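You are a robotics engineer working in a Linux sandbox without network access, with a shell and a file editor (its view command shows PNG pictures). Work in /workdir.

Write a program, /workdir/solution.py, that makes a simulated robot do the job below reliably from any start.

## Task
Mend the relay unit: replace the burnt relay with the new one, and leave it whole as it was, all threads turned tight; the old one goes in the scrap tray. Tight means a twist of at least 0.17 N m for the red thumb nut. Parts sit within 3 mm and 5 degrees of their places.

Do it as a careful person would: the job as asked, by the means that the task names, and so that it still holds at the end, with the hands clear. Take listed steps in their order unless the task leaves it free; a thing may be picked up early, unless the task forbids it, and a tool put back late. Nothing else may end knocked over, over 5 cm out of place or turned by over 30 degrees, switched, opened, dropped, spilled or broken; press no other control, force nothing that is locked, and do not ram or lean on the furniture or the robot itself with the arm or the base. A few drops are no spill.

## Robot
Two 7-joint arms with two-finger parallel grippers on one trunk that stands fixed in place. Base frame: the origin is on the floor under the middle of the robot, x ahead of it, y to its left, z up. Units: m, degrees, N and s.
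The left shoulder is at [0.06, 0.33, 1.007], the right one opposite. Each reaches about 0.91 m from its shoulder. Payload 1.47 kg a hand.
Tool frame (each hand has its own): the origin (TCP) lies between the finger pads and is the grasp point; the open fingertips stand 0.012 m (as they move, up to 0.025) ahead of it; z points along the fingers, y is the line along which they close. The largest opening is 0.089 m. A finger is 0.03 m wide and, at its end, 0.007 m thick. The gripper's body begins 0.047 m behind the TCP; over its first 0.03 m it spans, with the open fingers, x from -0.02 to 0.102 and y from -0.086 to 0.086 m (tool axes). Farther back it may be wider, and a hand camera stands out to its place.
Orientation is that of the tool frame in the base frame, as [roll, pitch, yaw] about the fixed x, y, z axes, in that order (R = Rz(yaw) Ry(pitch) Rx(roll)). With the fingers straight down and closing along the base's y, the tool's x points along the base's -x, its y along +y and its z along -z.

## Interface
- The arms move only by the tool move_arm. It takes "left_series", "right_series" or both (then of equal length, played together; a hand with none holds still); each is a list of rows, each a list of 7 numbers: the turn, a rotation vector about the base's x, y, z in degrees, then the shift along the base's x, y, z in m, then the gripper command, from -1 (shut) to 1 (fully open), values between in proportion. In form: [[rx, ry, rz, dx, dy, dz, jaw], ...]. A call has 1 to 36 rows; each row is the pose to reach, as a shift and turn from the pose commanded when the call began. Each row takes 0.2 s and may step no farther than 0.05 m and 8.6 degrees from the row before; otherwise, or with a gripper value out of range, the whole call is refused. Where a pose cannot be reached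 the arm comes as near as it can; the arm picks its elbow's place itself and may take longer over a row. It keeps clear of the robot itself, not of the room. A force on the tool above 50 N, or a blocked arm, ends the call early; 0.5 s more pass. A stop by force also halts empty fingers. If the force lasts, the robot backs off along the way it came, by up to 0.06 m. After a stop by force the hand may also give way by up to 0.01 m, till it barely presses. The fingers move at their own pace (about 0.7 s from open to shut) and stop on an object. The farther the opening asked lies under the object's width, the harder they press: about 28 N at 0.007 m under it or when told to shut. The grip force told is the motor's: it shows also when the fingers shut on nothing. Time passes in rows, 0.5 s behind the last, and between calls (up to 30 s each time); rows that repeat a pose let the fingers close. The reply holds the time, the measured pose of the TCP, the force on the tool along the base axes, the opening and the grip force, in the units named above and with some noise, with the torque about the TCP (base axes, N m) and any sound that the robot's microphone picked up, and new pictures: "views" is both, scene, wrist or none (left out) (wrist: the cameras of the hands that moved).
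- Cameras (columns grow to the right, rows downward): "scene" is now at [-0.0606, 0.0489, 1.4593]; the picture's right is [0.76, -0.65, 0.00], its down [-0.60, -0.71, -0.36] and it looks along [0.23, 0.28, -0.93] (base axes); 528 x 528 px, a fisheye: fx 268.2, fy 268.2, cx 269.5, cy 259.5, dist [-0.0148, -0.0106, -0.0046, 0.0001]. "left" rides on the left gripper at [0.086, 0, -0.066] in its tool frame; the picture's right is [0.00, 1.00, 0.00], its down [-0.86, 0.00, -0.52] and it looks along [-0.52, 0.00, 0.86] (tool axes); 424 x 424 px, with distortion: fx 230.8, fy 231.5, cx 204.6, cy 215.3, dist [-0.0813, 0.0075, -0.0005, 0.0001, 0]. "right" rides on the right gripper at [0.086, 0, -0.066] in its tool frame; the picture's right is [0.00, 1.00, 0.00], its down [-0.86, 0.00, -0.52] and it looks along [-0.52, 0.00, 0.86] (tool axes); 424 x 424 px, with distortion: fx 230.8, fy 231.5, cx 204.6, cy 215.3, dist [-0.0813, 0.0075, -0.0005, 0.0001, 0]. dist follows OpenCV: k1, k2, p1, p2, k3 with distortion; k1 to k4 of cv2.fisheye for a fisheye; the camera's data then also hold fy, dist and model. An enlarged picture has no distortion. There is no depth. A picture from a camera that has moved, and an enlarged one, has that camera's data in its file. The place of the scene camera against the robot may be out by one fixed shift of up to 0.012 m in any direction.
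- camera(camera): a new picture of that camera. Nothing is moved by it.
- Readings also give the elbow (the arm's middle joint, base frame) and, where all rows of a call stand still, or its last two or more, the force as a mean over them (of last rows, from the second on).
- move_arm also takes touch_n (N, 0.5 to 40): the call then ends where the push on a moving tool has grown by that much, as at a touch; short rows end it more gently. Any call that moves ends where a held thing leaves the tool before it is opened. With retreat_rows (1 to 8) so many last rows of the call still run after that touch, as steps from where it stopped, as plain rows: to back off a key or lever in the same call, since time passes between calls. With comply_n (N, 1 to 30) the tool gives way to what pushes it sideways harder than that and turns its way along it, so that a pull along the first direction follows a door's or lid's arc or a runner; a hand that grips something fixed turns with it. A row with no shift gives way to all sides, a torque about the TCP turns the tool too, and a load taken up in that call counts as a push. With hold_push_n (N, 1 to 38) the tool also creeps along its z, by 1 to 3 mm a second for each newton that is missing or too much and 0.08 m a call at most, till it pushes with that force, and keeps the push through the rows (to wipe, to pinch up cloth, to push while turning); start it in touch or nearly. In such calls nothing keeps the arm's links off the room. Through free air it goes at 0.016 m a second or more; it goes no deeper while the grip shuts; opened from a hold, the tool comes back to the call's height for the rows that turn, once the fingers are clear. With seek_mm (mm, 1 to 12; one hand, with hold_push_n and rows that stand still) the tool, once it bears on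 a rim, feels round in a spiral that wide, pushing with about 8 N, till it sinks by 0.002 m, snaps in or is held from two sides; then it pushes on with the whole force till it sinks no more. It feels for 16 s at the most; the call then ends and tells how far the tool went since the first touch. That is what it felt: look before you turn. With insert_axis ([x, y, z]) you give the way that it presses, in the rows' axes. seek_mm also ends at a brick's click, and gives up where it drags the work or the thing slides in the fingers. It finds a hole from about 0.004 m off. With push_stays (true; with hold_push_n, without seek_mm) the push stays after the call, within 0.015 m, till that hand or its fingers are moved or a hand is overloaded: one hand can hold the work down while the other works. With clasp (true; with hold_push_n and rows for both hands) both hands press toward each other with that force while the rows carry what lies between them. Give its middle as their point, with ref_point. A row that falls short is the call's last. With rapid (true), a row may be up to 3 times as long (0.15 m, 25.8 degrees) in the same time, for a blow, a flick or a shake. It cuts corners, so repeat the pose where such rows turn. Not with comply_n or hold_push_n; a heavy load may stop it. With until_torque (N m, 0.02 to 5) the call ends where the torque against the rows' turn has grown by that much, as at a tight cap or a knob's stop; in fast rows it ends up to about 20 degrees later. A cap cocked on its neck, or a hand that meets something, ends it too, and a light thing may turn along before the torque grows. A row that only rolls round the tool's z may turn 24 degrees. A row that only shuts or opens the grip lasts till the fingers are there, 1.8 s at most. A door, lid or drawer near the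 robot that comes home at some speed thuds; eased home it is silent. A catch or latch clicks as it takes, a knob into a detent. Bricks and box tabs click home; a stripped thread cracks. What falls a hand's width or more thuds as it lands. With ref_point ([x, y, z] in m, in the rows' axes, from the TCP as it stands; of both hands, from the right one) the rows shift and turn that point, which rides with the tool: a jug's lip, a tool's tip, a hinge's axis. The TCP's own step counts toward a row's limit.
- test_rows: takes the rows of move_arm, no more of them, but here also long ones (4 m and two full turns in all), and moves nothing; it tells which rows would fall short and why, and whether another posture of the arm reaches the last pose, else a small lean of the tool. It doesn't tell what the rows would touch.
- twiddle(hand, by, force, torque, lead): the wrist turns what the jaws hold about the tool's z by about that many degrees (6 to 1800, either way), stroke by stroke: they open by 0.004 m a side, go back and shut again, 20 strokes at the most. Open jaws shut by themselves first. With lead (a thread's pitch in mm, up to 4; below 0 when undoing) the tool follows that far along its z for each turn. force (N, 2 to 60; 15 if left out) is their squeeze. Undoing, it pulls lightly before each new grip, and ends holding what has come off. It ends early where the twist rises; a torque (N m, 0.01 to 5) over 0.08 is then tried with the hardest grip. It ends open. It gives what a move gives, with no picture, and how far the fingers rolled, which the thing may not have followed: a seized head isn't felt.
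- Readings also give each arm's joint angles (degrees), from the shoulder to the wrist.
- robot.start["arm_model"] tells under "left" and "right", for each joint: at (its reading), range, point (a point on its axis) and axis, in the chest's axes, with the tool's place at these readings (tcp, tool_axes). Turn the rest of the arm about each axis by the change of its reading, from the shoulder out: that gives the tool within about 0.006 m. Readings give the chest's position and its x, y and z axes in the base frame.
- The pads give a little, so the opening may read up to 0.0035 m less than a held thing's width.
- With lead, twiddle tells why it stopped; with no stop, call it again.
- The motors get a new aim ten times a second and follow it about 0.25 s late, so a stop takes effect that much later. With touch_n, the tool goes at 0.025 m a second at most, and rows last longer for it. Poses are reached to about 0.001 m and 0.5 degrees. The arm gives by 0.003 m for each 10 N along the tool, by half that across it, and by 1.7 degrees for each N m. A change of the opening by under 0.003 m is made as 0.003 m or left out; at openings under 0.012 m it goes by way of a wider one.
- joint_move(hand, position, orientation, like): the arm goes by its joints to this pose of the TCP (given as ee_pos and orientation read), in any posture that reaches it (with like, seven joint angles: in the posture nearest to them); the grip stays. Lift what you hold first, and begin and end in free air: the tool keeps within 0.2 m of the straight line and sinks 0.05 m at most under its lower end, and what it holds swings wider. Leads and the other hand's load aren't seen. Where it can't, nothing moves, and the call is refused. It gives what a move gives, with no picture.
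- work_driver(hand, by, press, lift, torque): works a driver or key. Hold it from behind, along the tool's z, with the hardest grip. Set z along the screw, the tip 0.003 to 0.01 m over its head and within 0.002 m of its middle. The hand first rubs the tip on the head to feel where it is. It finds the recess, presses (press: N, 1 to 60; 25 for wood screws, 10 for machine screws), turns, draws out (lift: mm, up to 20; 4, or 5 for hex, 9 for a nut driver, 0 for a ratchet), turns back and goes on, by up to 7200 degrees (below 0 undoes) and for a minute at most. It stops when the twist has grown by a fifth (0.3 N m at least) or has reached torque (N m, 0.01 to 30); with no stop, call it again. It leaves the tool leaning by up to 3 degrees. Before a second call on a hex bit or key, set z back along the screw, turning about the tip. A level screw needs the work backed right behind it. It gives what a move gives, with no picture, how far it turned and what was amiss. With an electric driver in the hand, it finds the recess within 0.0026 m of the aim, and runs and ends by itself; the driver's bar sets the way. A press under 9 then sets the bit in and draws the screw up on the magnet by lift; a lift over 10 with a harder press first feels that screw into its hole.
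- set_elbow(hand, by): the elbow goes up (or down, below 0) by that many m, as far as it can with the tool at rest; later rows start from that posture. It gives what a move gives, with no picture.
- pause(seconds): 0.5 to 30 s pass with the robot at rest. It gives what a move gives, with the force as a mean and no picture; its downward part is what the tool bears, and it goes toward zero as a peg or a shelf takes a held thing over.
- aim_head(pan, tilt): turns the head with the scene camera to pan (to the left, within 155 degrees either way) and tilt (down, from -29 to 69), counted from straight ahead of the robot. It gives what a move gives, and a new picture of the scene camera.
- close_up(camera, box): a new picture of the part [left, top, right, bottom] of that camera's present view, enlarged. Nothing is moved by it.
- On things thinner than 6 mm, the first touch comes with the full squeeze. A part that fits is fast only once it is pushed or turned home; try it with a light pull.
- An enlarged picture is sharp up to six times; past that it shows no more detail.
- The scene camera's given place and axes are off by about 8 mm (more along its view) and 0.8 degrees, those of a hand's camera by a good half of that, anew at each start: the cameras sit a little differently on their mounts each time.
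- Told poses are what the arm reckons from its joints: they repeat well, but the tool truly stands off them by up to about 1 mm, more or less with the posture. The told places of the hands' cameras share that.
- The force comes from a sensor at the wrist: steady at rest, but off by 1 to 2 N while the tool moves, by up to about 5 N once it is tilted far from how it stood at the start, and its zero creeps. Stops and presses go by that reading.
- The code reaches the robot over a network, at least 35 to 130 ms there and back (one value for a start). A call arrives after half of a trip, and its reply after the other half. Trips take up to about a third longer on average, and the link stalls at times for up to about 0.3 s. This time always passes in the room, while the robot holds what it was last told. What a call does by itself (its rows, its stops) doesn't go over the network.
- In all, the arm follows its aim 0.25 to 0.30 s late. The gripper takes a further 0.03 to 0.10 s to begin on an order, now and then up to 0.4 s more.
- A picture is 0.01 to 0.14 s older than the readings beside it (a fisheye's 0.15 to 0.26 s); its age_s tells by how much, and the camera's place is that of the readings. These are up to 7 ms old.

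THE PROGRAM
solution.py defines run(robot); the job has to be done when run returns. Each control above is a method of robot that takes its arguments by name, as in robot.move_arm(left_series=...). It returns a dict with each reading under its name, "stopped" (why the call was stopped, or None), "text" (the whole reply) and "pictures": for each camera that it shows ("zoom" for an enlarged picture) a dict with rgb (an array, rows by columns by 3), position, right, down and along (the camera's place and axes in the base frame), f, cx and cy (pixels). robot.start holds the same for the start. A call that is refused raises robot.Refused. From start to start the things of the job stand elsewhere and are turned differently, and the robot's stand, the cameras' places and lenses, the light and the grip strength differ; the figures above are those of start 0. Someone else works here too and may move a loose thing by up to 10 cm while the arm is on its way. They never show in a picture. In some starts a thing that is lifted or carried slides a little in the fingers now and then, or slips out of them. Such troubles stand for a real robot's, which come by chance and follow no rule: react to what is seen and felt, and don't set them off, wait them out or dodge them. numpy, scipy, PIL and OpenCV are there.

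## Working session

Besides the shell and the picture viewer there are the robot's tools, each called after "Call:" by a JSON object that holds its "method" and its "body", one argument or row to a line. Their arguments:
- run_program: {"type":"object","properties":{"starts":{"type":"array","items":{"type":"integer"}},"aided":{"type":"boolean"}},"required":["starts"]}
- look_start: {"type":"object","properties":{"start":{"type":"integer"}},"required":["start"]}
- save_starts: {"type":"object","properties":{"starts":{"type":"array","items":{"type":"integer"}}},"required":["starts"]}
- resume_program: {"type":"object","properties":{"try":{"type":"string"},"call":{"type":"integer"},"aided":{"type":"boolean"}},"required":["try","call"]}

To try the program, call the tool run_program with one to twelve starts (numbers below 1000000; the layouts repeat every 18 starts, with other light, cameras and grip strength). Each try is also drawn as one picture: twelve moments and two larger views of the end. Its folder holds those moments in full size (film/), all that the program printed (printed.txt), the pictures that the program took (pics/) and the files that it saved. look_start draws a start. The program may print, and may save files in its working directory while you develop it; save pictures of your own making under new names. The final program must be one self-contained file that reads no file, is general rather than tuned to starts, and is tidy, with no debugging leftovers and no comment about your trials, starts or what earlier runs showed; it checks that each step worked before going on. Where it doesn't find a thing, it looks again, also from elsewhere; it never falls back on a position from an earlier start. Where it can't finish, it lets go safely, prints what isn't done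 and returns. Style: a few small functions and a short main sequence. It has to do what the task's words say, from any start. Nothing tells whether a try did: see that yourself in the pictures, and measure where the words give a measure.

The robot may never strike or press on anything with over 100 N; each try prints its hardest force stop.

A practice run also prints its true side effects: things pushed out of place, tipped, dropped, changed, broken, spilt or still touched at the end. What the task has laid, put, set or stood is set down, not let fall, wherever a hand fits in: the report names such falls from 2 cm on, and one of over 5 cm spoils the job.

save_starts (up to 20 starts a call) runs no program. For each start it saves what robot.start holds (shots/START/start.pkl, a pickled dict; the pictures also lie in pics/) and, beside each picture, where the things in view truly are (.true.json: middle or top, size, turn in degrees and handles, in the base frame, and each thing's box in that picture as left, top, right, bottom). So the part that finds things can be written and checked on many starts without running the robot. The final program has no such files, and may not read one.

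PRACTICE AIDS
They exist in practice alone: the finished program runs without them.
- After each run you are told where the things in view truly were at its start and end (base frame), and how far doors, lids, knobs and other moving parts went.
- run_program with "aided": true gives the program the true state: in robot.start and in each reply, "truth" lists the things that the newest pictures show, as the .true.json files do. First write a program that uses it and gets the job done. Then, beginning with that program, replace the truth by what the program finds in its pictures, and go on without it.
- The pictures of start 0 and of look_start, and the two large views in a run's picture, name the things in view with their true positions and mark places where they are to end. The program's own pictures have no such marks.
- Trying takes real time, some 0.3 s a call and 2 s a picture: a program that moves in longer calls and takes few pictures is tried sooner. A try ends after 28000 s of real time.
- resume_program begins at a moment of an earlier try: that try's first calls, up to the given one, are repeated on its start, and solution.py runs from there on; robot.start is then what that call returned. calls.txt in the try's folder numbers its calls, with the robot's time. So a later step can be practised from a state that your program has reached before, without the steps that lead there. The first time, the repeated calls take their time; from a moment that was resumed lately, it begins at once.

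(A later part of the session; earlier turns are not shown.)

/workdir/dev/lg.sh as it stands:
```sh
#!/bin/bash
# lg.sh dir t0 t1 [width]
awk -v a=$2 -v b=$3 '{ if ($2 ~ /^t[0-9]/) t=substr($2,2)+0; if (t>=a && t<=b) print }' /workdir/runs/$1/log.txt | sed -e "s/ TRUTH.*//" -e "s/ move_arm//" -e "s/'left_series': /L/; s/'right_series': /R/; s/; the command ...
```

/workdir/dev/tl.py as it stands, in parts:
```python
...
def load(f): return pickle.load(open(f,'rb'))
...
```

```bash
cd /workdir && cat dev/t_elbow.py dev/t_ik.py dev/kin.py; dev/lg.sh 008_start15 0 330 250 | head -150
```

```text
from t_ik import *
from scipy.optimize import minimize_scalar
np.set_printoptions(suppress=True,precision=3,linewidth=200)
sh=np.array([0.06,0.33,1.007]); rng=np.random.default_rng(0)
def Rm(a): return (Rot.from_euler('ZYX',a,degrees=True)*DOWN).as_matrix()
def nearest(like,p,R):
    q,e=K.ik(like,p,R,200)
    for _ in range(25):
        x,M,P,A=K.fk(q); J=np.vstack([np.cross(A,x-P).T,A.T]); n=np.linalg.svd(J)[2][-1]
        q=step(q+0.7*n*(n@(np.array(like)-q)),p,R,np.ones(7))
    return q
def swing(p,yaw,k,b0):
    b=np.degrees(np.arctan2(*(p-sh)[1::-1])); roll=yaw-b; i=b0+k*roll
    return nearest([i-b,10,-i,110,0,60,roll-180],p,Rm([yaw,0,0]))
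def sim2(q,a,way):
    tr=[]
    for w in way:
        w=np.array(w,float); n=int(max(np.abs(w-a)[:3].max()/0.01,np.abs(w-a)[3:].max()/4))+2
        for t in np.linspace(0,1,n)[1:]:
            c=a+(w-a)*t; q=step(q,c[:3],Rm(c[3:]),np.ones(7)); tr.append(np.r_[q,K.fk(q)[2][3]])
        a=w
    return np.array(tr)
for k,b0 in ((0,0),(0.15,0),(0.1,10)):
    rng=np.random.default_rng(0); out=[]
    for n in range(120):
        U=np.array([rng.choice([.55,.6,.65,.7]),rng.choice([.1,.15,.2]),.74])
        P=U+[rng.uniform(-.21,.1),rng.uniform(-.22,.3),0]
        if np.hypot(*(P-sh)[:2])>0.68: continue
        b=np.degrees(np.arctan2(*(P-sh)[1::-1])); mode=n%3
        S=U+[-.13,-.17,0]+[rng.uniform(-.05,.03),rng.uniform(0,.25),0]*np.array(rng.random()<.4); bs=np.degrees(np.arctan2(*(S-sh)[1::-1]))
        if mode==0: y0=rng.uniform(65,165); t0=-25; end=[*S[:2],.79,115,65,0]
        elif mode==1: y0=b+rng.uniform(15,345); t0=0; end=[*S[:2],.79,rng.choice([115,295]),0,0]
        else: y0=b+rng.uniform(15,345); t0=0; end=[*U[:2],.85,rng.choice([90,270]),0,0]
        q=swing(P+[0,0,.13],90,k,b0)
        tr=sim2(q,np.r_[P+[0,0,.13],90,0,0],[[*P[:2],.84,y0,t0,0],[*P[:2],.77,y0,t0,0],[*P[:2],.80,y0,t0,0],end,[*end[:2],end[2]-.02,*end[3:]],[*end[:2],.87,end[3],0,0]])
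        lim=np.min(np.minimum(tr[:,:7]-K.rng[:,0],K.rng[:,1]-tr[:,:7]),axis=0)
        out.append((tr[:,8].max()-U[1],tr[:,8].max(),tr[:,8].min(),lim.min(),lim.argmin()+1,mode,*(P-U)[:2],*U[:2],y0,end[3]))
    out=np.array(out); print(k,b0,len(out),'max y',out[:,1].max(),'min y',out[:,2].min()); print(out[np.argsort(-out[:,0])[:3]]); print(out[np.argsort(out[:,3])[:6]])
import sys; sys.path.insert(0,'dev')
from kin import *
np.set_printoptions(suppress=True,precision=1,linewidth=200)
s=pickle.load(open('/workdir/shots/14/start.pkl','rb')); K=Kin(s['arm_model']['left'],s['chest position'])
DOWN=Rot.from_euler('y',180,degrees=True)
def step(q,p,R,W):
    for _ in range(3):
        x,M,P,A=K.fk(q); e=np.r_[p-x,Rot.from_matrix(R@M.T).as_rotvec()]
        J=np.vstack([np.cross(A,x-P).T,A.T]); Jw=J*W
        q=q+np.degrees(Jw.T@np.linalg.solve(Jw@J.T+1e-7*np.eye(6),e))
    return q
def sim(q,way,W=np.ones(7)):
    q=np.array(q,float); x,M,_,_=K.fk(q); a=np.r_[x,(Rot.from_matrix(M)*DOWN).as_euler('ZYX',degrees=True)]; tr=[]
    for w in way:
        w=np.array(w,float)
        for t in np.linspace(0,1,40)[1:]:
            c=a+(w-a)*t; q=step(q,c[:3],(Rot.from_euler('ZYX',c[3:],degrees=True)*DOWN).as_matrix(),W); tr.append(np.r_[q,K.fk(q)[2][3]])
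        a=w
    return q,np.array(tr)
if __name__=='__main__':
    print(sim([30.8, 25.7, -21.2, 107.0, 12.1, 49.5, -41.7],[[0.6004,0.2169,0.8375,3.4,0,0]])[0],'obs [8.3, 24.3, 3.8, 107.2, -2.0, 48.6, -163.4]')
    print(sim([-0.4, 26.0, 13.4, 107.4, -7.8, 47.6, -160.0],[[0.6002, 0.2175, 0.8259,104.9,0,0]])[0],'obs [17.3, 25.3, -6.0, 107.8, 3.2, 47.0, -65.4]')
    print(sim([53.0, 31.7, -47.5, 105.4, 28.2, 55.2, -52.1],[[0.6,0.216,0.872,135,0,0],[0.51,0.21,0.86,90,0,0],[0.5104, 0.2101, 0.7684,90,0,0]])[0],'obs [53.3, 24.2, -37.6, 128.7, 26.0, 34.4, -93.7]')
    print(sim([61.6, 28.2, -40.0, 123.9, 30.3, 37.6, -89.3],[[.51,.15,.88,90,0,0],[.6,.15,.88,90,0,0],[.6,.15,.808,90,0,0],[.6,.15,.875,90,0,0],[.5,-.02,.875,90,0,0],[0.5002, -0.0202, 0.7881,90,0,0]])[0],'obs [70.3, 37.0, -36.0, 104.7, 28.5, 47.5, -69.9]')
    print(sim([9.1, -22.7, -0.9, 124.0, -0.4, 78.4, -81.6],[[.56,.15,1.06,10,0,0],[.6,.15,.89,0,0,0],[.6,.15,.89,130,0,0],[.4048,.1717,.89,293,0,0],[.4048,.1717,.87,293,-25,0],[.4048,.1717,.7717,293,-25,0]])[0],'obs [123.3, -17.7, -101.3, 157.9, 45.1, 1.3, 86.9]')
import numpy as np, pickle
from scipy.spatial.transform import Rotation as Rot
class Kin:
    def __init__(s,m,chest):
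        s.at=np.array(m['at']); s.rng=np.array(m['range']); s.pt=np.array(m['point'])+chest; s.ax=np.array(m['axis']); s.ax/=np.linalg.norm(s.ax,axis=1)[:,None]
        s.tcp=np.array(m['tcp'])+chest; s.R0=Rot.from_matrix(np.array(m['tool_axes']).T).as_matrix()
    def fk(s,q):
        R=np.eye(3); t=np.zeros(3); P=[];A=[]
        for i in range(7):
            P.append(R@s.pt[i]+t); A.append(R@s.ax[i])
            Ri=Rot.from_rotvec(s.ax[i]*np.radians(q[i]-s.at[i])).as_matrix()
            t=t+R@(s.pt[i]-Ri@s.pt[i]); R=R@Ri
        return R@s.tcp+t,R@s.R0,np.array(P),np.array(A)
    def ik(s,q,p,R,it=60):
        q=np.array(q,float)
        for _ in range(it):
            x,M,P,A=s.fk(q); e=np.r_[p-x,0.2*Rot.from_matrix(R@M.T).as_rotvec()]
            if np.linalg.norm(e)<2e-4: break
            Jm=np.vstack([np.cross(A,x-P).T,0.2*A.T])
            dq=np.degrees(Jm.T@np.linalg.solve(Jm@Jm.T+1e-4*np.eye(6),e)); dq*=min(1,10/np.abs(dq).max())
            q=np.clip(q+dq,s.rng[:,0],s.rng[:,1])
        return q,np.linalg.norm(e)
if __name__=='__main__':
    import sys; sys.path.insert(0,'.'); from lib import down
    for i in range(18):
        s=pickle.load(open(f'../shots/{i}/start.pkl','rb')); print(i,s['left_joint angles'],s['right_joint angles'],s['left_orientation'])
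    s=pickle.load(open('../shots/0/start.pkl','rb')); K=Kin(s['arm_model']['left'],s['chest position'])
    print(K.fk([-77.3, -60.8, 107.4, 113.8, 67.7, 64.2, 88.7])[:3])
    for p in [(0.7,0.033,0.835),(0.7,0.033,0.9),(0.7,0.1,0.79),(0.719,-0.038,0.77),(0.739,0.189,0.77),(0.702,0.439,0.78)]:
        print(p,K.ik(K.at,np.array(p),down(-90).as_matrix(),200))
1 t2.4 go<rest {R3} [0.4629, -0.0109, 1.0996] [-0.1, 0.0, 0.0] gap 0.0889 F[0.1, 0.1, 0.0] Tz 0.0
2 t4.9 go<rest {R9} [0.42, -0.2698, 1.0806] [-0.1, -0.1, 0.1] gap 0.0889 F[0.2, -0.1, 0.3] Tz 0.0
3 t7.9 go<unwind {L12} [0.4202, 0.1505, 1.0893] [-0.0, -0.1, 0.3] gap 0.0889 F[0.3, 0.5, -0.4] Tz 0.0
4 t13.2 unwind joint_move {position: [0.42, 0.15, 1.0899999999999999], orientation: [180, 0, -90]} [0.4202, 0.15, 1.0895] [89.9, 0.0, 0.1] gap 0.0889 F[0.5, 0.0, 0.2] Tz 0.0
5 t14.6 jaws<find_nuts<find_unit {L1} [0.4203, 0.15, 1.0902] [89.9, 0.1, 0.1] gap 0.0 F[0.1, 0.3, 0.1] Tz 0.0
6 t17.9 go<find_nuts<find_unit {L13} [0.4697, 0.1797, 1.0898] [0.1, 0.0, 0.0] gap 0.0 F[0.1, 0.0, 0.0] Tz 0.0
7 t17.9 look<find_nuts<find_unit
8 t17.9 look<sight_nut<find_unit
      # fit nut -> (P([0.6454, 0.2669, 0.8111],[0.0, 0.0, 0.0]),0.8771)
9 t17.9 look<sight_nut<find_unit
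      # fit nut -> (P([0.6465, 0.1323, 0.8113],[0.0, 0.0, 0.0]),0.8745)
10 t21.0 travel<find_unit {L9} [0.6479, 0.1348, 0.8635] [0.1, 0.1, -0.2] gap 0.0698 F[0.0, 0.4, -0.2] Tz 0.01
11 t21.0 look<sight_nut<find_unit
      # fit nut -> (P([0.6456, 0.1313, 0.8128],[0.0, 0.0, 0.0]),0.8876)
12 t25.4 travel<find_unit {L18} [0.6484, 0.1334, 0.8646] [129.8, 0.0, 0.1] gap 0.0698 F[0.3, 0.2, 0.2] Tz 0.0
13 t25.4 look<sight_nut<find_unit
      # fit nut -> (P([0.6519, 0.1283, 0.8134],[0.0, 0.0, 0.0]),0.8876)
14 t27.0 travel<find_unit {L4} [0.647, 0.2688, 0.8643] [129.9, 0.1, 0.2] gap 0.0698 F[0.4, -0.5, 0.0] Tz 0.0
15 t27.0 look<sight_nut<find_unit
      # fit nut -> (P([0.652, 0.2623, 0.8131],[0.0, 0.0, 0.0]),0.8889)
16 t29.6 travel<find_unit {L9} [0.6467, 0.2681, 0.8633] [65.4, -0.4, -0.1] gap 0.0698 F[0.1, 0.0, 0.0] Tz 0.0
17 t29.6 look<sight_nut<find_unit
      # fit nut -> (P([0.6479, 0.2619, 0.8129],[0.0, 0.0, 0.0]),0.8854)
18 t32.4 travel<find_unit {L9} [0.6476, 0.2685, 0.8643] [-0.1, 0.2, -0.1] gap 0.0698 F[0.2, -0.3, 0.1] Tz 0.01
19 t32.4 look<sight_nut<find_unit
      # fit nut -> (P([0.6459, 0.2656, 0.8126],[0.0, 0.0, 0.0]),0.8810)
20 t35.9 travel<cover_top<find_unit {L13} [0.6479, 0.2018, 0.8614] [90.6, -0.0, -0.1] gap 0.0 F[0.3, 0.2, 0.4] Tz -0.01
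21 t37.7 go<feel<cover_top<find_unit {L6, touch_n: 2.5} [0.6473, 0.2012, 0.8439] [90.4, -0.0, -0.0] gap 0.0 F[0.1, 0.2, 0.3] Tz 0.0
22 t41.2 go<feel<cover_top<find_unit {L25, touch_n: 2} [0.6473, 0.2013, 0.8319] [90.4, -0.0, -0.0] gap 0.0 F[0.2, 0.1, 0.4] Tz 0.0 || stopped in row 14: the force on the tool changed by as much as was asked; the commanded pose now lies on the rows li
23 t42.0 go<cover_top<find_unit {L1} [0.6472, 0.2016, 0.8515] [90.4, -0.0, -0.0] gap 0.0 F[-0.1, 0.1, -0.2] Tz 0.0
      # cover_top  -> 0.0004
      # solve_mount  -> ([0.0023, 0.0031, -0.0045, 0.0004, 0.0037, 0.0008],([0.6495, 0.2654, 0.8144],[0.6494, 0.1314, 0.8144]))
24 t45.3 travel<lookouts<find {L13} [0.5297, 0.2486, 1.0903] [0.0, 0.0, -0.2] gap 0.0 F[0.3, -0.1, -0.1] Tz 0.0
25 t45.3 look<lookouts<find<make_ready
26 t48.3 travel<inspect<find {L11} [0.5198, 0.3011, 0.9006] [80.2, -0.1, 0.4] gap 0.0698 F[0.1, 0.0, 0.1] Tz 0.0
27 t48.3 look<inspect<find<make_ready
      # resting_pose new relay -> (P([0.5193, 0.3001, 0.7544],[71.0, 90.0, 0.0]),0.7871)
      # find new relay -> P([0.5193, 0.3001, 0.7544],[71.0, 90.0, 0.0])
      # plan_grasp new relay -> G(left,[-2.4, -7.0, 17.4],[71.0, -25.0, -0.0],0.046)
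      # plan_grasp new relay -> G(left,[0.0, 0.0, 17.5],[71.0, 0.0, -0.0],0.046)
28 t50.1 travel<pick {L3} [0.52, 0.3002, 0.8277] [70.8, -0.2, -0.3] gap 0.0464 F[-0.3, -0.1, 0.3] Tz 0.0
29 t50.1 look<pick<make_ready
      # fit new relay -> (P([0.5187, 0.299, 0.7544],[68.0, 90.0, 0.0]),0.8898)
30 t51.1 go<pick {L1} [0.518, 0.2995, 0.8069] [70.9, 0.0, 0.2] gap 0.0461 F[0.4, -0.4, -0.2] Tz 0.01
31 t53.5 go<pick {L9, touch_n: 4} [0.5192, 0.2991, 0.7716] [70.8, 0.1, 0.2] gap 0.0461 F[0.1, 0.2, 0.2] Tz 0.01
32 t54.8 jaws<grip<pick {L1} [0.5196, 0.299, 0.7719] [70.8, 0.4, -0.1] gap 0.0284 F[0.3, 0.2, 0.4] Tz 0.01
33 t56.0 go<feel<pick {L3, touch_n: 8} [0.519, 0.2987, 0.7799] [70.8, 0.4, 0.0] gap 0.0284 F[0.1, 0.1, -0.3] Tz 0.0
34 t59.8 travel<put {L16} [0.5094, 0.2059, 0.7822] [-174.0, 0.0, -0.2] gap 0.0284 F[0.0, 0.5, -0.1] Tz 0.0
35 t63.4 travel<put {L15} [0.4999, 0.1178, 0.7826] [-65.1, -0.1, -0.0] gap 0.0284 F[0.1, 0.1, -0.3] Tz 0.0
36 t64.2 go<feel<put {L1, touch_n: 4} [0.4993, 0.1186, 0.7807] [-65.0, -0.1, 0.0] gap 0.0284 F[-0.1, 0.3, -1.0] Tz 0.0
37 t67.0 go<feel<put {L21, touch_n: 2.5} [0.4988, 0.1177, 0.7717] [-65.1, 0.0, -0.0] gap 0.0281 F[0.4, 0.3, 0.2] Tz 0.0 || stopped in row 11: the force on the tool changed by as much as was asked; the commanded pose now lies on the rows line, as far 
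38 t68.1 jaws<release<put {L1} [0.4988, 0.1177, 0.7717] [-65.1, 0.0, -0.0] gap 0.0421 F[0.2, 0.0, -0.1] Tz 0.0
39 t69.1 go<release<put {L2} [0.4988, 0.118, 0.8067] [-65.1, -0.1, 0.1] gap 0.0421 F[0.1, 0.0, 0.1] Tz 0.0
40 t73.7 travel<lookouts<find {L20} [0.5144, 0.1836, 0.9489] [147.5, 0.3, -0.1] gap 0.0 F[0.0, -0.2, 0.0] Tz 0.0
41 t78.3 travel<lookouts<find {L20} [0.53, 0.2481, 1.0902] [0.2, -0.4, 0.3] gap 0.0 F[0.1, -0.1, 0.0] Tz 0.0
42 t78.3 look<lookouts<find<make_ready
43 t81.5 travel<inspect<find {L11} [0.5011, 0.1122, 0.9007] [79.8, 0.1, -0.1] gap 0.0698 F[0.2, 0.2, 0.7] Tz -0.01
44 t81.5 look<inspect<find<make_ready
      # resting_pose new relay -> (P([0.5, 0.1154, 0.7544],[-64.0, 90.0, 0.0]),0.6087)
45 t84.7 travel<inspect<find {L10} [0.5015, 0.1131, 0.9001] [9.9, 0.0, 0.0] gap 0.0698 F[-0.4, -0.1, 0.3] Tz 0.0
46 t84.7 look<inspect<find<make_ready
      # resting_pose new relay -> (P([0.5, 0.1151, 0.7544],[-64.0, 90.0, 0.0]),0.7980)
      # find new relay -> P([0.5, 0.1151, 0.7544],[-64.0, 90.0, 0.0])
      # plan_grasp new relay -> G(left,[3.3, -6.6, 17.4],[116.0, -25.0, -0.0],0.046)
47 t89.3 travel<pick {L18} [0.5035, 0.108, 0.8271] [116.4, -24.8, -0.1] gap 0.0461 F[0.3, -0.1, 0.7] Tz 0.02
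48 t89.3 look<pick<make_ready
      # fit new relay -> (P([0.4997, 0.1157, 0.7544],[-65.0, 90.0, 0.0]),0.8855)
49 t90.3 go<pick {L1} [0.5027, 0.1093, 0.8071] [116.2, -25.0, 0.1] gap 0.0461 F[0.4, -0.3, 1.4] Tz 0.01
50 t92.7 go<pick {L9, touch_n: 4} [0.5027, 0.1098, 0.7711] [116.3, -25.2, -0.1] gap 0.0461 F[1.0, 0.0, 0.9] Tz 0.06
51 t94.3 jaws<grip<pick {L1} [0.5026, 0.1095, 0.7712] [116.4, -25.1, -0.3] gap 0.0281 F[0.6, 0.1, 0.7] Tz 0.03
52 t95.5 go<feel<pick {L3, touch_n: 8} [0.5027, 0.1092, 0.7794] [116.4, -25.1, -0.3] gap 0.0281 F[0.6, 0.3, 0.4] Tz 0.04
53 t98.9 travel<put {L13} [0.5224, 0.2143, 0.7821] [114.7, 65.0, -0.4] gap 0.0281 F[-0.2, -0.1, -0.5] Tz 0.03
54 t99.7 go<feel<put {L1, touch_n: 4} [0.5222, 0.2139, 0.7807] [114.8, 64.9, -0.2] gap 0.0281 F[0.0, 0.1, -0.5] Tz 0.0
55 t102.5 go<feel<put {L21, touch_n: 2.5} [0.5223, 0.214, 0.772] [114.8, 65.0, -0.3] gap 0.0281 F[0.1, 0.2, 0.2] Tz 0.01 || stopped in row 11: the force on the tool changed by as much as was asked; the commanded pose now lies on the rows line, as far
56 t103.6 jaws<release<put {L1} [0.5223, 0.214, 0.7719] [114.8, 64.9, -0.2] gap 0.0421 F[0.0, 0.0, -0.3] Tz 0.01
57 t104.6 go<release<put {L2} [0.5217, 0.2136, 0.8074] [114.8, 64.9, -0.3] gap 0.0421 F[-0.1, 0.1, -0.4] Tz 0.0
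58 t110.2 travel<lookouts<find {L25} [0.5292, 0.2484, 1.0904] [-0.2, 0.1, 0.3] gap 0.0 F[-0.2, 0.2, 0.4] Tz -0.01
59 t110.2 look<lookouts<find<make_ready
60 t113.2 travel<inspect<find {L11} [0.5342, 0.1979, 0.8992] [80.2, -0.4, -0.1] gap 0.0698 F[0.2, 0.4, -0.1] Tz 0.0
61 t113.2 look<inspect<find<make_ready
      # resting_pose new relay -> (P([0.5294, 0.1989, 0.7649],[-65.0, 0.0, 0.0]),0.8374)
      # find new relay -> P([0.5294, 0.1989, 0.7649],[-65.0, 0.0, 0.0])
      # plan_grasp new relay -> G(left,[0.0, 0.0, 17.5],[115.0, 0.0, -0.0],0.046)
62 t116.5 travel<lookouts<take_nut_off {L11} [0.5292, 0.249, 1.0905] [-0.4, 0.6, -0.2] gap 0.0 F[0.5, -0.3, 0.2] Tz 0.01
63 t116.5 look<lookouts<take_nut_off
64 t119.5 travel<nut_rise<take_nut_off {L11} [0.6503, 0.2653, 0.8656] [75.1, -0.2, 0.1] gap 0.0382 F[-0.2, -0.2, 0.1] Tz 0.01
65 t119.5 look<nut_rise<take_nut_off
      # fit nut -> (P([0.6495, 0.2654, 0.8152],[0.0, 0.0, 0.0]),0.8659)
      # nut_rise  -> 0.0008
66 t122.0 go<twiddle<take_nut_off {L8, touch_n: 4} [0.6491, 0.265, 0.8363] [75.0, -0.2, 0.1] gap 0.0382 F[0.1, 0.2, -0.1] Tz 0.0
67 t122.8 go<settle<twiddle<take_nut_off {L1} [0.6498, 0.2656, 0.8372] [75.1, 0.3, -0.2] gap 0.0382 F[-0.3, 0.5, 0.2] Tz 0.01
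68 t123.6 go<settle<twiddle<take_nut_off {L1} [0.649, 0.2655, 0.8361] [75.0, -0.2, -0.0] gap 0.0382 F[0.0, 0.1, 0.1] Tz 0.0
69 t124.5 go<settle<twiddle<take_nut_off {L1} [0.6499, 0.2658, 0.8374] [75.0, -0.2, -0.0] gap 0.0382 F[-0.1, 0.1, 0.2] Tz 0.0
70 t191.2 twiddle<take_nut_off twiddle {force: 30, by: -1080, lead: -0.8} [0.6497, 0.266, 0.8395] [5.1, 0.0, -0.2] gap 0.0382 F[-0.2, 0.2, 0.0] Tz 0.0 || fingers rolled: -1010.0 | strokes: 6
71 t195.9 travel<nut_rise<take_nut_off {L20} [0.6495, 0.2659, 0.8564] [-138.1, 0.1, -0.3] gap 0.0382 F[0.3, 0.1, -0.2] Tz 0.0
72 t200.5 travel<nut_rise<take_nut_off {L20} [0.6499, 0.2651, 0.8645] [74.8, -0.1, 0.2] gap 0.0382 F[0.2, -0.2, 0.3] Tz 0.0
73 t200.5 look<nut_rise<take_nut_off
      # fit nut -> (P([0.6495, 0.2654, 0.8171],[0.0, 0.0, 0.0]),0.8848)
      # nut_rise  -> 0.0027
74 t202.6 go<twiddle<take_nut_off {L7, touch_n: 4} [0.6494, 0.2658, 0.8391] [75.0, -0.1, 0.2] gap 0.0382 F[0.1, 0.2, 0.2] Tz 0.0
75 t203.6 go<settle<twiddle<take_nut_off {L1} [0.6495, 0.2656, 0.8388] [75.3, 0.0, -0.1] gap 0.0382 F[0.1, 0.2, 0.3] Tz -0.01
76 t204.4 go<settle<twiddle<take_nut_off {L1} [0.6494, 0.2654, 0.8386] [75.2, -0.0, -0.1] gap 0.0382 F[-0.2, 0.3, -0.1] Tz 0.0
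77 t272.0 twiddle<take_nut_off twiddle {force: 30, by: -1080, lead: -0.8} [0.6492, 0.2661, 0.8414] [-5.0, 0.1, 0.3] gap 0.0382 F[0.0, 0.0, 0.2] Tz 0.0 || fingers rolled: -1000.0 | strokes: 6
78 t276.4 travel<nut_rise<take_nut_off {L19} [0.6493, 0.2657, 0.8574] [-143.3, 0.2, 0.1] gap 0.0382 F[-0.3, 0.1, 0.2] Tz 0.0
79 t281.0 travel<nut_rise<take_nut_off {L19} [0.6494, 0.2653, 0.864] [74.9, -0.3, -0.0] gap 0.0382 F[-0.2, -0.1, 0.4] Tz -0.01
80 t281.0 look<nut_rise<take_nut_off
      # fit nut -> (P([0.6495, 0.2654, 0.8183],[0.0, 0.0, 0.0]),0.8835)
      # nut_rise  -> 0.0039
81 t283.1 go<twiddle<take_nut_off {L7, touch_n: 4} [0.6498, 0.2655, 0.8394] [75.0, 0.1, -0.1] gap 0.0382 F[0.0, 0.1, 0.3] Tz 0.0
82 t284.1 go<settle<twiddle<take_nut_off {L1} [0.649, 0.2653, 0.8407] [75.0, 0.1, -0.2] gap 0.0382 F[-0.2, 0.0, 0.2] Tz -0.01
83 t285.2 go<settle<twiddle<take_nut_off {L1} [0.6498, 0.2657, 0.8395] [75.0, -0.1, 0.5] gap 0.0382 F[-0.1, -0.1, 0.6] Tz -0.01
84 t286.0 go<settle<twiddle<take_nut_off {L1} [0.6496, 0.2657, 0.8397] [75.0, 0.1, -0.2] gap 0.0382 F[-0.4, 0.2, 0.4] Tz 0.0
85 t296.0 twiddle<take_nut_off twiddle {force: 30, by: -1080, lead: -0.8} [0.6487, 0.2663, 0.845] [-4.9, -0.2, 0.0] gap 0.0245 F[0.1, -0.1, 0.0] Tz 0.0 || fingers rolled: -280.0 | strokes: 2 | stopped: it has come off its thread and is still held
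86 t296.9 jaws<grip<take_nut_off {L1} [0.6487, 0.2664, 0.8449] [-4.9, -0.1, 0.1] gap 0.0245 F[0.2, 0.0, 0.1] Tz 0.0
87 t298.5 go<feel<take_nut_off {L5, touch_n: 5} [0.6488, 0.2665, 0.8536] [-4.9, -0.2, 0.1] gap 0.0245 F[0.1, 0.2, 0.0] Tz -0.01
88 t303.1 travel<put<take_nut_off {L20} [0.618, 0.2994, 0.8567] [-151.8, 0.1, -0.1] gap 0.0245 F[0.0, -0.2, 0.0] Tz 0.0
89 t307.5 travel<put<take_nut_off {L19} [0.5891, 0.3279, 0.7787] [75.1, -0.4, 0.0] gap 0.0245 F[0.0, -0.3, 0.2] Tz -0.01
90 t308.4 go<feel<put<take_nut_off {L1, touch_n: 4} [0.5893, 0.3284, 0.7775] [75.3, -0.4, 0.0] gap 0.0245 F[-0.3, -0.2, -0.1] Tz 0.0
91 t311.6 go<feel<put<take_nut_off {L21, touch_n: 2.5} [0.5893, 0.3281, 0.7679] [75.3, -0.4, 0.0] gap 0.0245 F[-0.2, -0.2, 0.5] Tz 0.0 || stopped in row 13: the force on the tool changed by as much as was asked; the commanded pose now lies on the row
92 t312.6 jaws<release<put<take_nut_off {L1} [0.5893, 0.3281, 0.7678] [75.3, -0.4, 0.0] gap 0.0385 F[0.0, 0.0, 0.3] Tz 0.0
93 t313.7 go<release<put<take_nut_off {L2} [0.5888, 0.328, 0.8029] [75.3, -0.4, 0.0] gap 0.0385 F[-0.1, 0.0, -0.1] Tz 0.0
94 t316.5 travel<lookouts<take_nut_off {L11} [0.5294, 0.2491, 1.0896] [-0.2, 0.2, -0.1] gap 0.0 F[-0.2, -0.6, -0.5] Tz 0.0
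95 t316.5 look<lookouts<take_nut_off
96 t319.6 travel<nut_rise<take_nut_off {L11} [0.6499, 0.1307, 0.8643] [75.0, -0.1, 0.3] gap 0.0382 F[-0.4, -0.3, 0.0] Tz 0.0
97 t319.6 look<nut_rise<take_nut_off
      # fit nut -> (P([0.6494, 0.1314, 0.8153],[0.0, 0.0, 0.0]),0.8746)
      # nut_rise  -> 0.0009
98 t321.8 go<twiddle<take_nut_off {L7, touch_n: 4} [0.6497, 0.132, 0.8371] [75.0, 0.3, 0.0] gap 0.0382 F[-0.1, -0.1, 0.3] Tz 0.0
99 t322.7 go<settle<twiddle<take_nut_off {L1} [0.6488, 0.1311, 0.8375] [75.0, -0.3, -0.2] gap 0.0382 F[-0.1, 0.0, 0.1] Tz 0.0
100 t323.6 go<settle<twiddle<take_nut_off {L1} [0.6499, 0.1312, 0.8362] [75.0, -0.1, 0.2] gap 0.0382 F[-0.1, 0.0, -0.2] Tz 0.0
101 t324.4 go<settle<twiddle<take_nut_off {L1} [0.649, 0.1316, 0.8376] [75.0, 0.4, 0.0] gap 0.0382 F[-0.1, -0.3, -0.2] Tz 0.0
```

View /workdir/start0/pics/000_scene.png

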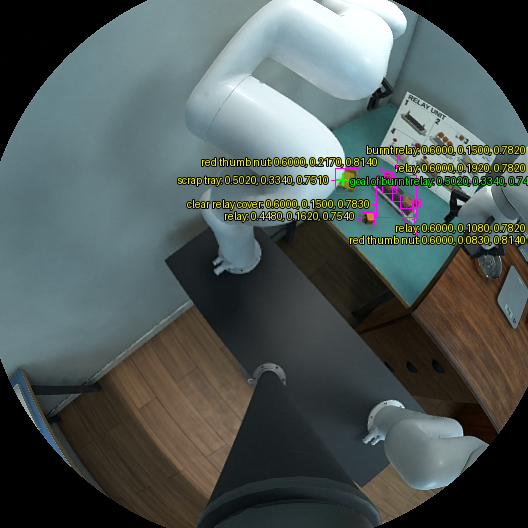

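```bash
cd /workdir && python3 - <<'E'
import json,glob,numpy as np
for i in range(18):
    T={}
    for f in glob.glob(f'shots/{i}/pics/*.true.json'):
        d=json.load(open(f))
        d=d if isinstance(d,list) else d.get('things',d)
        for t in d:
            if 'centre' in t or 'middle' in t: T[(t['name'],tuple(np.round(t.get('centre',t.get('middle')),3)))]=t
    U=[np.array(k[1]) for k in T if k[0]=='clear relay cover']
    if not U: print(i,'?',list(T)[:8]); continue
    U=U[0]; s=f'{i} U {U[:2]}'
    for k,t in T.items():
        if k[0]=='scrap tray' or (k[0]=='relay' and k[1][2]<0.77): s+=f" | {k[0]} {np.round(np.array(k[1])-U,3)[:2]} z{k[1][2]} yaw {t.get('yaw')} tilt {t.get('tilt')}"
    print(s)
E
ls runs/007_start1 | head -40; ls runs/008_start9 | head -30
```

```text
0 U [0.6  0.15] | relay [-0.152  0.012] z0.754 yaw 144.0 tilt 90 | scrap tray [-0.098  0.184] z0.751 yaw -55.0 tilt 0
1 U [0.6  0.15] | relay [ 0.034 -0.201] z0.754 yaw -36.0 tilt 90 | scrap tray [0.05  0.245] z0.751 yaw -93.0 tilt 0
2 U [0.6 0.1] | relay [-0.175 -0.11 ] z0.754 yaw 84.0 tilt 90 | scrap tray [-0.073  0.206] z0.751 yaw -68.0 tilt 0
3 U [0.6  0.15] | relay [-0.128  0.015] z0.754 yaw 90.0 tilt 90 | scrap tray [-0.059  0.223] z0.751 yaw -72.0 tilt 0
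4 U [0.65 0.1 ] | relay [ 0.069 -0.138] z0.754 yaw 109.0 tilt 90 | scrap tray [0.027 0.196] z0.751 yaw -123.0 tilt 0
5 U [0.55 0.1 ] | relay [-0.017 -0.156] z0.754 yaw 43.0 tilt 90 | scrap tray [-0.16  -0.009] z0.751 yaw -15.0 tilt 0
6 U [0.6 0.1] | relay [-0.082 -0.042] z0.754 yaw 141.0 tilt 90 | scrap tray [0.021 0.241] z0.751 yaw -111.0 tilt 0
7 U [0.7 0.1] | relay [-0.094 -0.096] z0.754 yaw 118.0 tilt 90 | scrap tray [-0.063  0.184] z0.751 yaw 76.0 tilt 0
8 U [0.6 0.1] | relay [ 0.154 -0.209] z0.754 yaw -71.0 tilt 90 | scrap tray [-0.022  0.178] z0.751 yaw -115.0 tilt 0
9 U [0.65 0.1 ] | relay [ 0.046 -0.129] z0.754 yaw -169.0 tilt 90 | scrap tray [0.008 0.186] z0.751 yaw -165.0 tilt 0
10 U [0.55 0.1 ] | relay [-0.083 -0.182] z0.754 yaw 146.0 tilt 90 | scrap tray [-0.031  0.204] z0.751 yaw -1.0 tilt 0
11 U [0.65 0.2 ] | relay [ 0.089 -0.011] z0.754 yaw -160.0 tilt 90 | scrap tray [-0.042  0.228] z0.751 yaw -87.0 tilt 0
12 U [0.65 0.1 ] | relay [-0.087  0.018] z0.754 yaw 120.0 tilt 90 | scrap tray [0.012 0.183] z0.751 yaw 13.0 tilt 0
13 U [0.6 0.1] | relay [-0.107 -0.013] z0.754 yaw -148.0 tilt 90 | scrap tray [0.004 0.175] z0.751 yaw -4.0 tilt 0
14 U [0.6  0.15] | relay [-0.191  0.011] z0.754 yaw -67.0 tilt 90 | scrap tray [-0.091  0.202] z0.751 yaw -91.0 tilt 0
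15 U [0.65 0.2 ] | relay [-0.133  0.096] z0.754 yaw -112.0 tilt 90
16 U [0.6 0.2] | relay [-0.061 -0.179] z0.754 yaw -104.0 tilt 90 | scrap tray [0.02  0.225] z0.751 yaw -83.0 tilt 0
17 U [0.55 0.1 ] | relay [ 0.    -0.232] z0.754 yaw -173.0 tilt 90 | scrap tray [0.003 0.226] z0.751 yaw -114.0 tilt 0
001_first.pkl
001_first.png
002_survey.pkl
002_survey.png
003_cal.pkl
003_cal.png
004_cal.pkl
004_cal.png
005_unit.pkl
005_unit.png
006_cal.pkl
006_cal.png
007_cal.pkl
007_cal.png
008_cal.pkl
008_cal.png
009_cal.pkl
009_cal.png
010_lying.pkl
010_lying.png
011_lying.pkl
011_lying.png
012_tray.pkl
012_tray.png
calls.txt
film
film.png
pics
printed.txt
solution.py
0006_find_nuts.jpg
0006_find_nuts.pkl
0007_sight_nut.jpg
0007_sight_nut.pkl
0008_sight_nut.jpg
0008_sight_nut.pkl
0010_sight_nut.jpg
0010_sight_nut.pkl
0012_sight_nut.jpg
0012_sight_nut.pkl
0014_sight_nut.jpg
0014_sight_nut.pkl
0016_sight_nut.jpg
0016_sight_nut.pkl
0018_sight_nut.jpg
0018_sight_nut.pkl
0024_lookouts.jpg
0024_lookouts.pkl
0026_inspect.jpg
0026_inspect.pkl
0031_lookouts.jpg
0031_lookouts.pkl
0033_inspect.jpg
0033_inspect.pkl
0038_lookouts.jpg
0038_lookouts.pkl
0040_inspect.jpg
0040_inspect.pkl
0046_pick.jpg
0046_pick.pkl
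```

```bash
cd /workdir && python3 dev/mont.py dev/m.png 6 300 $(for d in runs/006* runs/007*; do ls $d/*survey*.jpg 2>/dev/null| head -1; done); cat dev/mont.py; for d in runs/006* runs/007*; do ls $d/*survey*.jpg 2>/dev/null| head -1; done
```

```text
import sys
from PIL import Image, ImageDraw
out=sys.argv[1]; cols=int(sys.argv[2]); size=int(sys.argv[3]); fs=sys.argv[4:]
rows=(len(fs)+cols-1)//cols
M=Image.new('RGB',(cols*size,rows*size))
for i,f in enumerate(fs):
    im=Image.open(f).convert('RGB'); s=size/max(im.size); im=im.resize((int(im.size[0]*s),int(im.size[1]*s)),Image.LANCZOS)
    ImageDraw.Draw(im).text((2,2),'/'.join(f.split('/')[-3:]).replace('runs/','').replace('/pics',''),fill=(255,255,0))
    M.paste(im,((i%cols)*size,(i//cols)*size))
M.save(out)Traceback (most recent call last):
    fh = fp.fileno()
         ^^^^^^^^^
AttributeError: '_idat' object has no attribute 'fileno'

During handling of the above exception, another exception occurred:

Traceback (most recent call last):
  File "/workdir/dev/mont.py", line 10, in <module>
    M.save(out)
    ~~~~~~^^^^^
ValueError: cannot write empty image
```

```bash
cd /workdir && python3 dev/mont.py dev/m.png 4 380 $(for d in runs/007_start{1,4,5,8,9,11,17,7}; do ls $d/*survey*.png 2>/dev/null| head -1; done)
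```

```text
(no output)
```

View /workdir/dev/m.png

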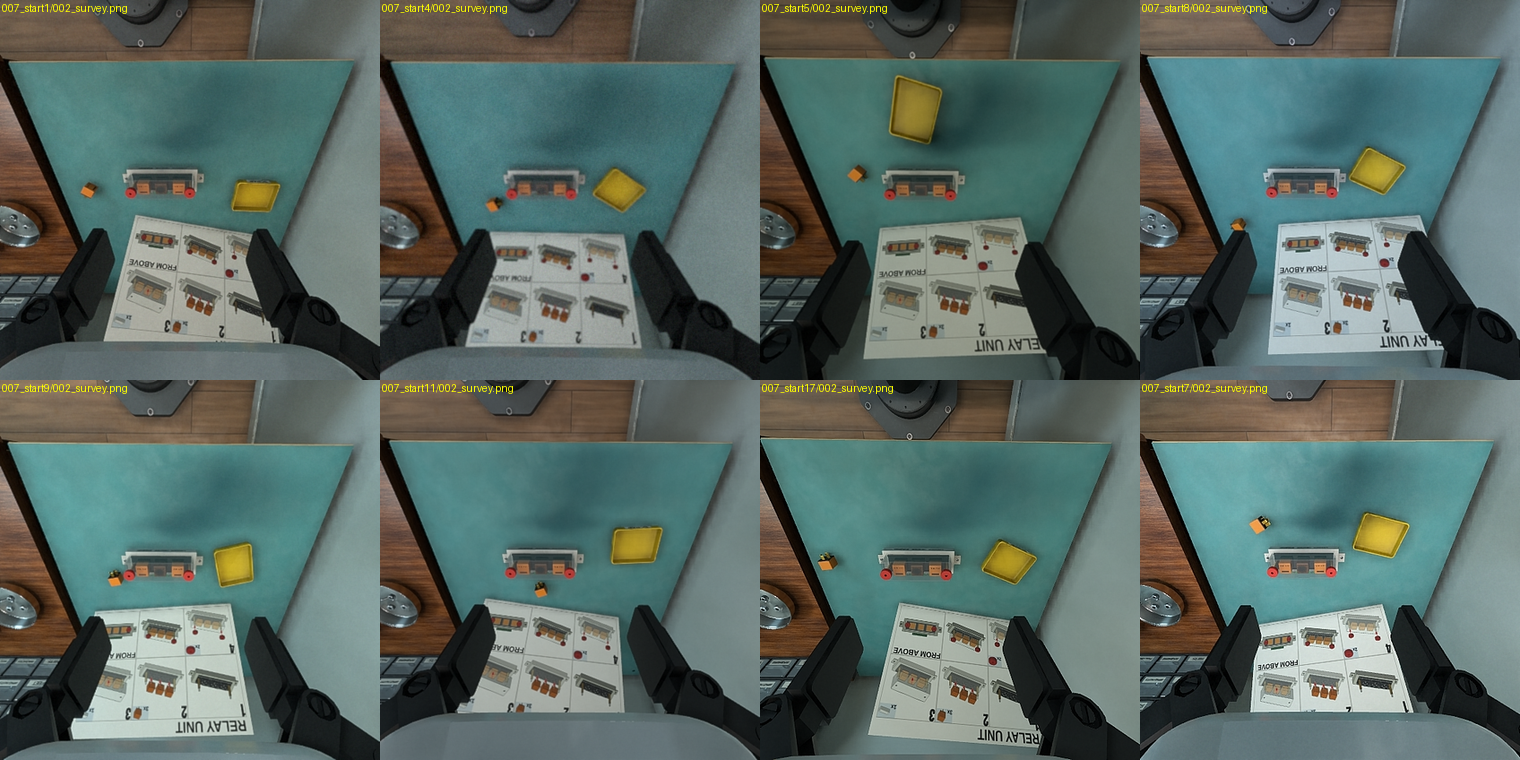

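```bash
cd /workdir && cat runs/008_start*/log.txt | grep -o "|| .*" | sed -e 's/ TRUTH.*//' -e 's/[-0-9.]\+/N/g' | sort | uniq -c | sort -rn | cut -c1-420; grep -h "joint_move" runs/008_start9/log.txt | cut -c1-300; grep -h -B3 -A3 "slipped" runs/008_start*/log.txt | sed -e 's/ TRUTH.*//' | cut -c1-330; grep -h "torque" runs/008_start15/log.txt | sed -e 's/ TRUTH.*//' | cut -c1-400
```

```text
    230 || hardest press of base, trunk or arm so far: N N
     41 || stopped in row N (left hand): the force on the tool changed by as much as was asked; the commanded pose now lies on the row's line, as far along as the tool got
     14 || fingers rolled: N | strokes: N
     11 || hardest press of base, trunk or arm so far: N N | stopped in row N (left hand): the force on the tool changed by as much as was asked; the commanded pose now lies on the row's line, as far along as the tool got
      9 || the left forearm leant on something, up to N N | hardest press of base, trunk or arm so far: N N | stopped in row N (left hand): the arm was blocked (forearm on something outside); the commanded pose is now the measured one
      8 || the left forearm leant on something, up to N N | hardest press of base, trunk or arm so far: N N
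      6 || the left forearm leant on something, up to N N | hardest press of base, trunk or arm so far: N N | stopped in row N (left hand): the arm was blocked; the commanded pose is now the measured one
      6 || fingers rolled: N | strokes: N | stopped: it has come off its thread and is still held
      5 || the left forearm leant on something, up to N N | hardest press of base, trunk or arm so far: N N | stopped: the arm was blocked (forearm on something outside); the commanded pose is now the measured one | fingers rolled: N | strokes: N
      5 || hardest press of base, trunk or arm so far: N N | fingers rolled: N | strokes: N
      4 || left hand out of reach, approached as far as the arm can: row N (row N: joint N at its end (N is at the shoulder); short by N m and N degrees) | hardest press of base, trunk or arm so far: N N
      3 || the left upper arm leant on something, up to N N | hardest press of base, trunk or arm so far: N N | stopped in row N (left hand): the arm was blocked (upper arm on something outside); the commanded pose is now the measured one
      3 || heard: pop
      2 || the left tool went since the first touch: [N, N, N] | heard: snap | stopped in row N (left hand): it sank and bears again, or is held from two sides; the commanded pose is now the measured one
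      2 || the left forearm leant on something, up to N N
      2 || stopped in row N (left hand): the force on the tool passed its limit at N N (the readings are from after the stop); the commanded pose is now the measured one
      2 || hardest press of base, trunk or arm so far: N N | fingers rolled: N | strokes: N | stopped: it has come off its thread and is still held
      1 || the left tool went since the first touch: [N, N, N] | heard: snap | hardest press of base, trunk or arm so far: N N | stopped in row N (left hand): it sank and bears again, or is held from two sides; the commanded pose is now the measured one
      1 || the left tool went since the first touch: [N, N, N]
      1 || the left forearm leant on something, up to N N | stopped in row N (left hand): the arm was blocked (forearm on something outside); the commanded pose is now the measured one
      1 || stopped in row N (left hand): the held thing left the tool; the commanded pose is now the measured one
      1 || heard: thud, thud, thud
      1 || heard: pop | hardest press of base, trunk or arm so far: N N
      1 || hardest press of base, trunk or arm so far: N N | stopped in row N (right hand): the force on the tool changed by as much as was asked; the commanded pose now lies on the row's line, as far along as the tool got
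      1 || fingers rolled: N | strokes: N | stopped: the twist at the wrist rose to the torque asked for
3 t10.1 unwind joint_move {'position': [0.42, 0.15, 1.0899999999999999], 'orientation': [180, 0, -90]} [0.4202, 0.1497, 1.0906] [90.0, 0.1, 0.0] gap 0.0888 F[0.0, 0.0, 0.2] Tz 0.0
44 t78.9 unwind<make_ready joint_move {'position': [0.42, -0.15, 1.0899999999999999], 'orientation': [180, 0, 90]} [0.4201, -0.1509, 1.0898] [-90.2, 0.0, -0.1] gap 0.0888 F[-0.1, -0.2, 0.2] Tz -0.01 || hardest press of base, trunk or arm so far: 165 N
214 t662.7 travel<put<let_go move_arm {'left_series': 19} [0.5062, 0.2172, 0.8226] [10.4, -0.4, -3.1] gap 0.0695 F[-0.1, 0.4, 0.3] Tz -0.01 || stopped in row 19 (left hand): the force on the tool passed its limit at 50 N (the readings are from after the stop); the commanded pose is now the measured one
      # PRINT the left arm was stopped: stopped in row 19 (left hand): the force on the tool passed its limit at 50 N (the readings are from after the stop); the commanded pose is now the measured one
215 t666.5 travel<lookouts<find<make_ready<bring<plug_in_new_relay move_arm {'left_series': 16} [0.5299, 0.252, 1.0903] [0.2, -0.2, 0.2] gap 0.0 F[-0.4, 0.1, 0.2] Tz -0.01
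      # PRINT the new relay slipped out of the fingers; looking again
216 t667.5 jaws<release<let_go move_arm {'right_series': 1} [0.5018, 0.0941, 0.8161] [-156.0, -0.9, -0.6] gap 0.0601 F[-0.1, 0.7, 0.6] Tz -0.02
217 t668.5 go<release<let_go move_arm {'right_series': 2} [0.5012, 0.0939, 0.8507] [-156.0, -1.0, -0.6] gap 0.0601 F[-0.7, 0.3, 0.2] Tz -0.02
218 t669.7 go<rest<let_go move_arm {'right_series': 3} [0.5012, 0.0931, 0.9107] [-156.0, -1.1, -0.7] gap 0.0601 F[-0.1, 0.5, 0.5] Tz -0.01
--
300 t922.2 jaws<grip<pick<bring<put_nut_on move_arm {'left_series': 1} [0.5887, 0.3284, 0.7683] [89.6, 0.1, 0.1] gap 0.0248 F[0.3, 0.0, 0.5] Tz 0.01
301 t923.5 go<feel<pick<bring<put_nut_on move_arm {'left_series': 3, 'touch_n': 8} [0.5882, 0.3285, 0.7761] [89.6, 0.1, 0.1] gap 0.0248 F[0.0, -0.2, 0.3] Tz 0.0
302 t926.1 travel<bring<put_nut_on move_arm {'left_series': 14} [0.5891, 0.2059, 0.8429] [108.6, -0.1, 0.1] gap 0.0 F[0.0, 0.2, 0.0] Tz 0.0 || stopped in row 10 (left hand): the held thing left the tool; the commanded pose is now the measured one
      # PRINT the nut slipped out of the fingers; looking again
303 t927.1 jaws<release<let_go move_arm {'left_series': 1} [0.5891, 0.2056, 0.8427] [108.6, -0.1, 0.1] gap 0.014 F[0.3, -0.1, 0.2] Tz 0.0
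304 t928.1 go<release<let_go move_arm {'left_series': 2} [0.5885, 0.2059, 0.8777] [108.6, -0.1, 0.0] gap 0.014 F[0.1, 0.1, 0.2] Tz 0.0
305 t929.0 go<rest<let_go move_arm {'right_series': 1} [0.4202, -0.2697, 1.0794] [-0.1, 0.0, 0.0] gap 0.0889 F[0.0, 1.5, 1.0] Tz 0.01
274 t799.9 twiddle<put_nut_on twiddle {'force': 30, 'by': 1080, 'lead': 0.8, 'torque': 0.25} [0.65, 0.2671, 0.8379] [-16.1, 0.4, -0.7] gap 0.0371 F[0.1, 0.1, 0.3] Tz 0.0 || fingers rolled: 990.0 | strokes: 7
280 t871.5 twiddle<put_nut_on twiddle {'force': 30, 'by': 1080, 'lead': 0.8, 'torque': 0.25} [0.6498, 0.2666, 0.836] [-15.4, -0.1, -0.1] gap 0.0374 F[0.0, 0.1, 0.5] Tz -0.01 || fingers rolled: 990.0 | strokes: 7
287 t903.8 twiddle<put_nut_on twiddle {'force': 30, 'by': 1080, 'lead': 0.8, 'torque': 0.25} [0.6502, 0.2662, 0.8354] [149.4, -0.5, -0.3] gap 0.0371 F[0.1, 0.2, 0.3] Tz 0.0 || fingers rolled: 92.0 | strokes: 4 | stopped: the twist at the wrist rose to the torque asked for
```

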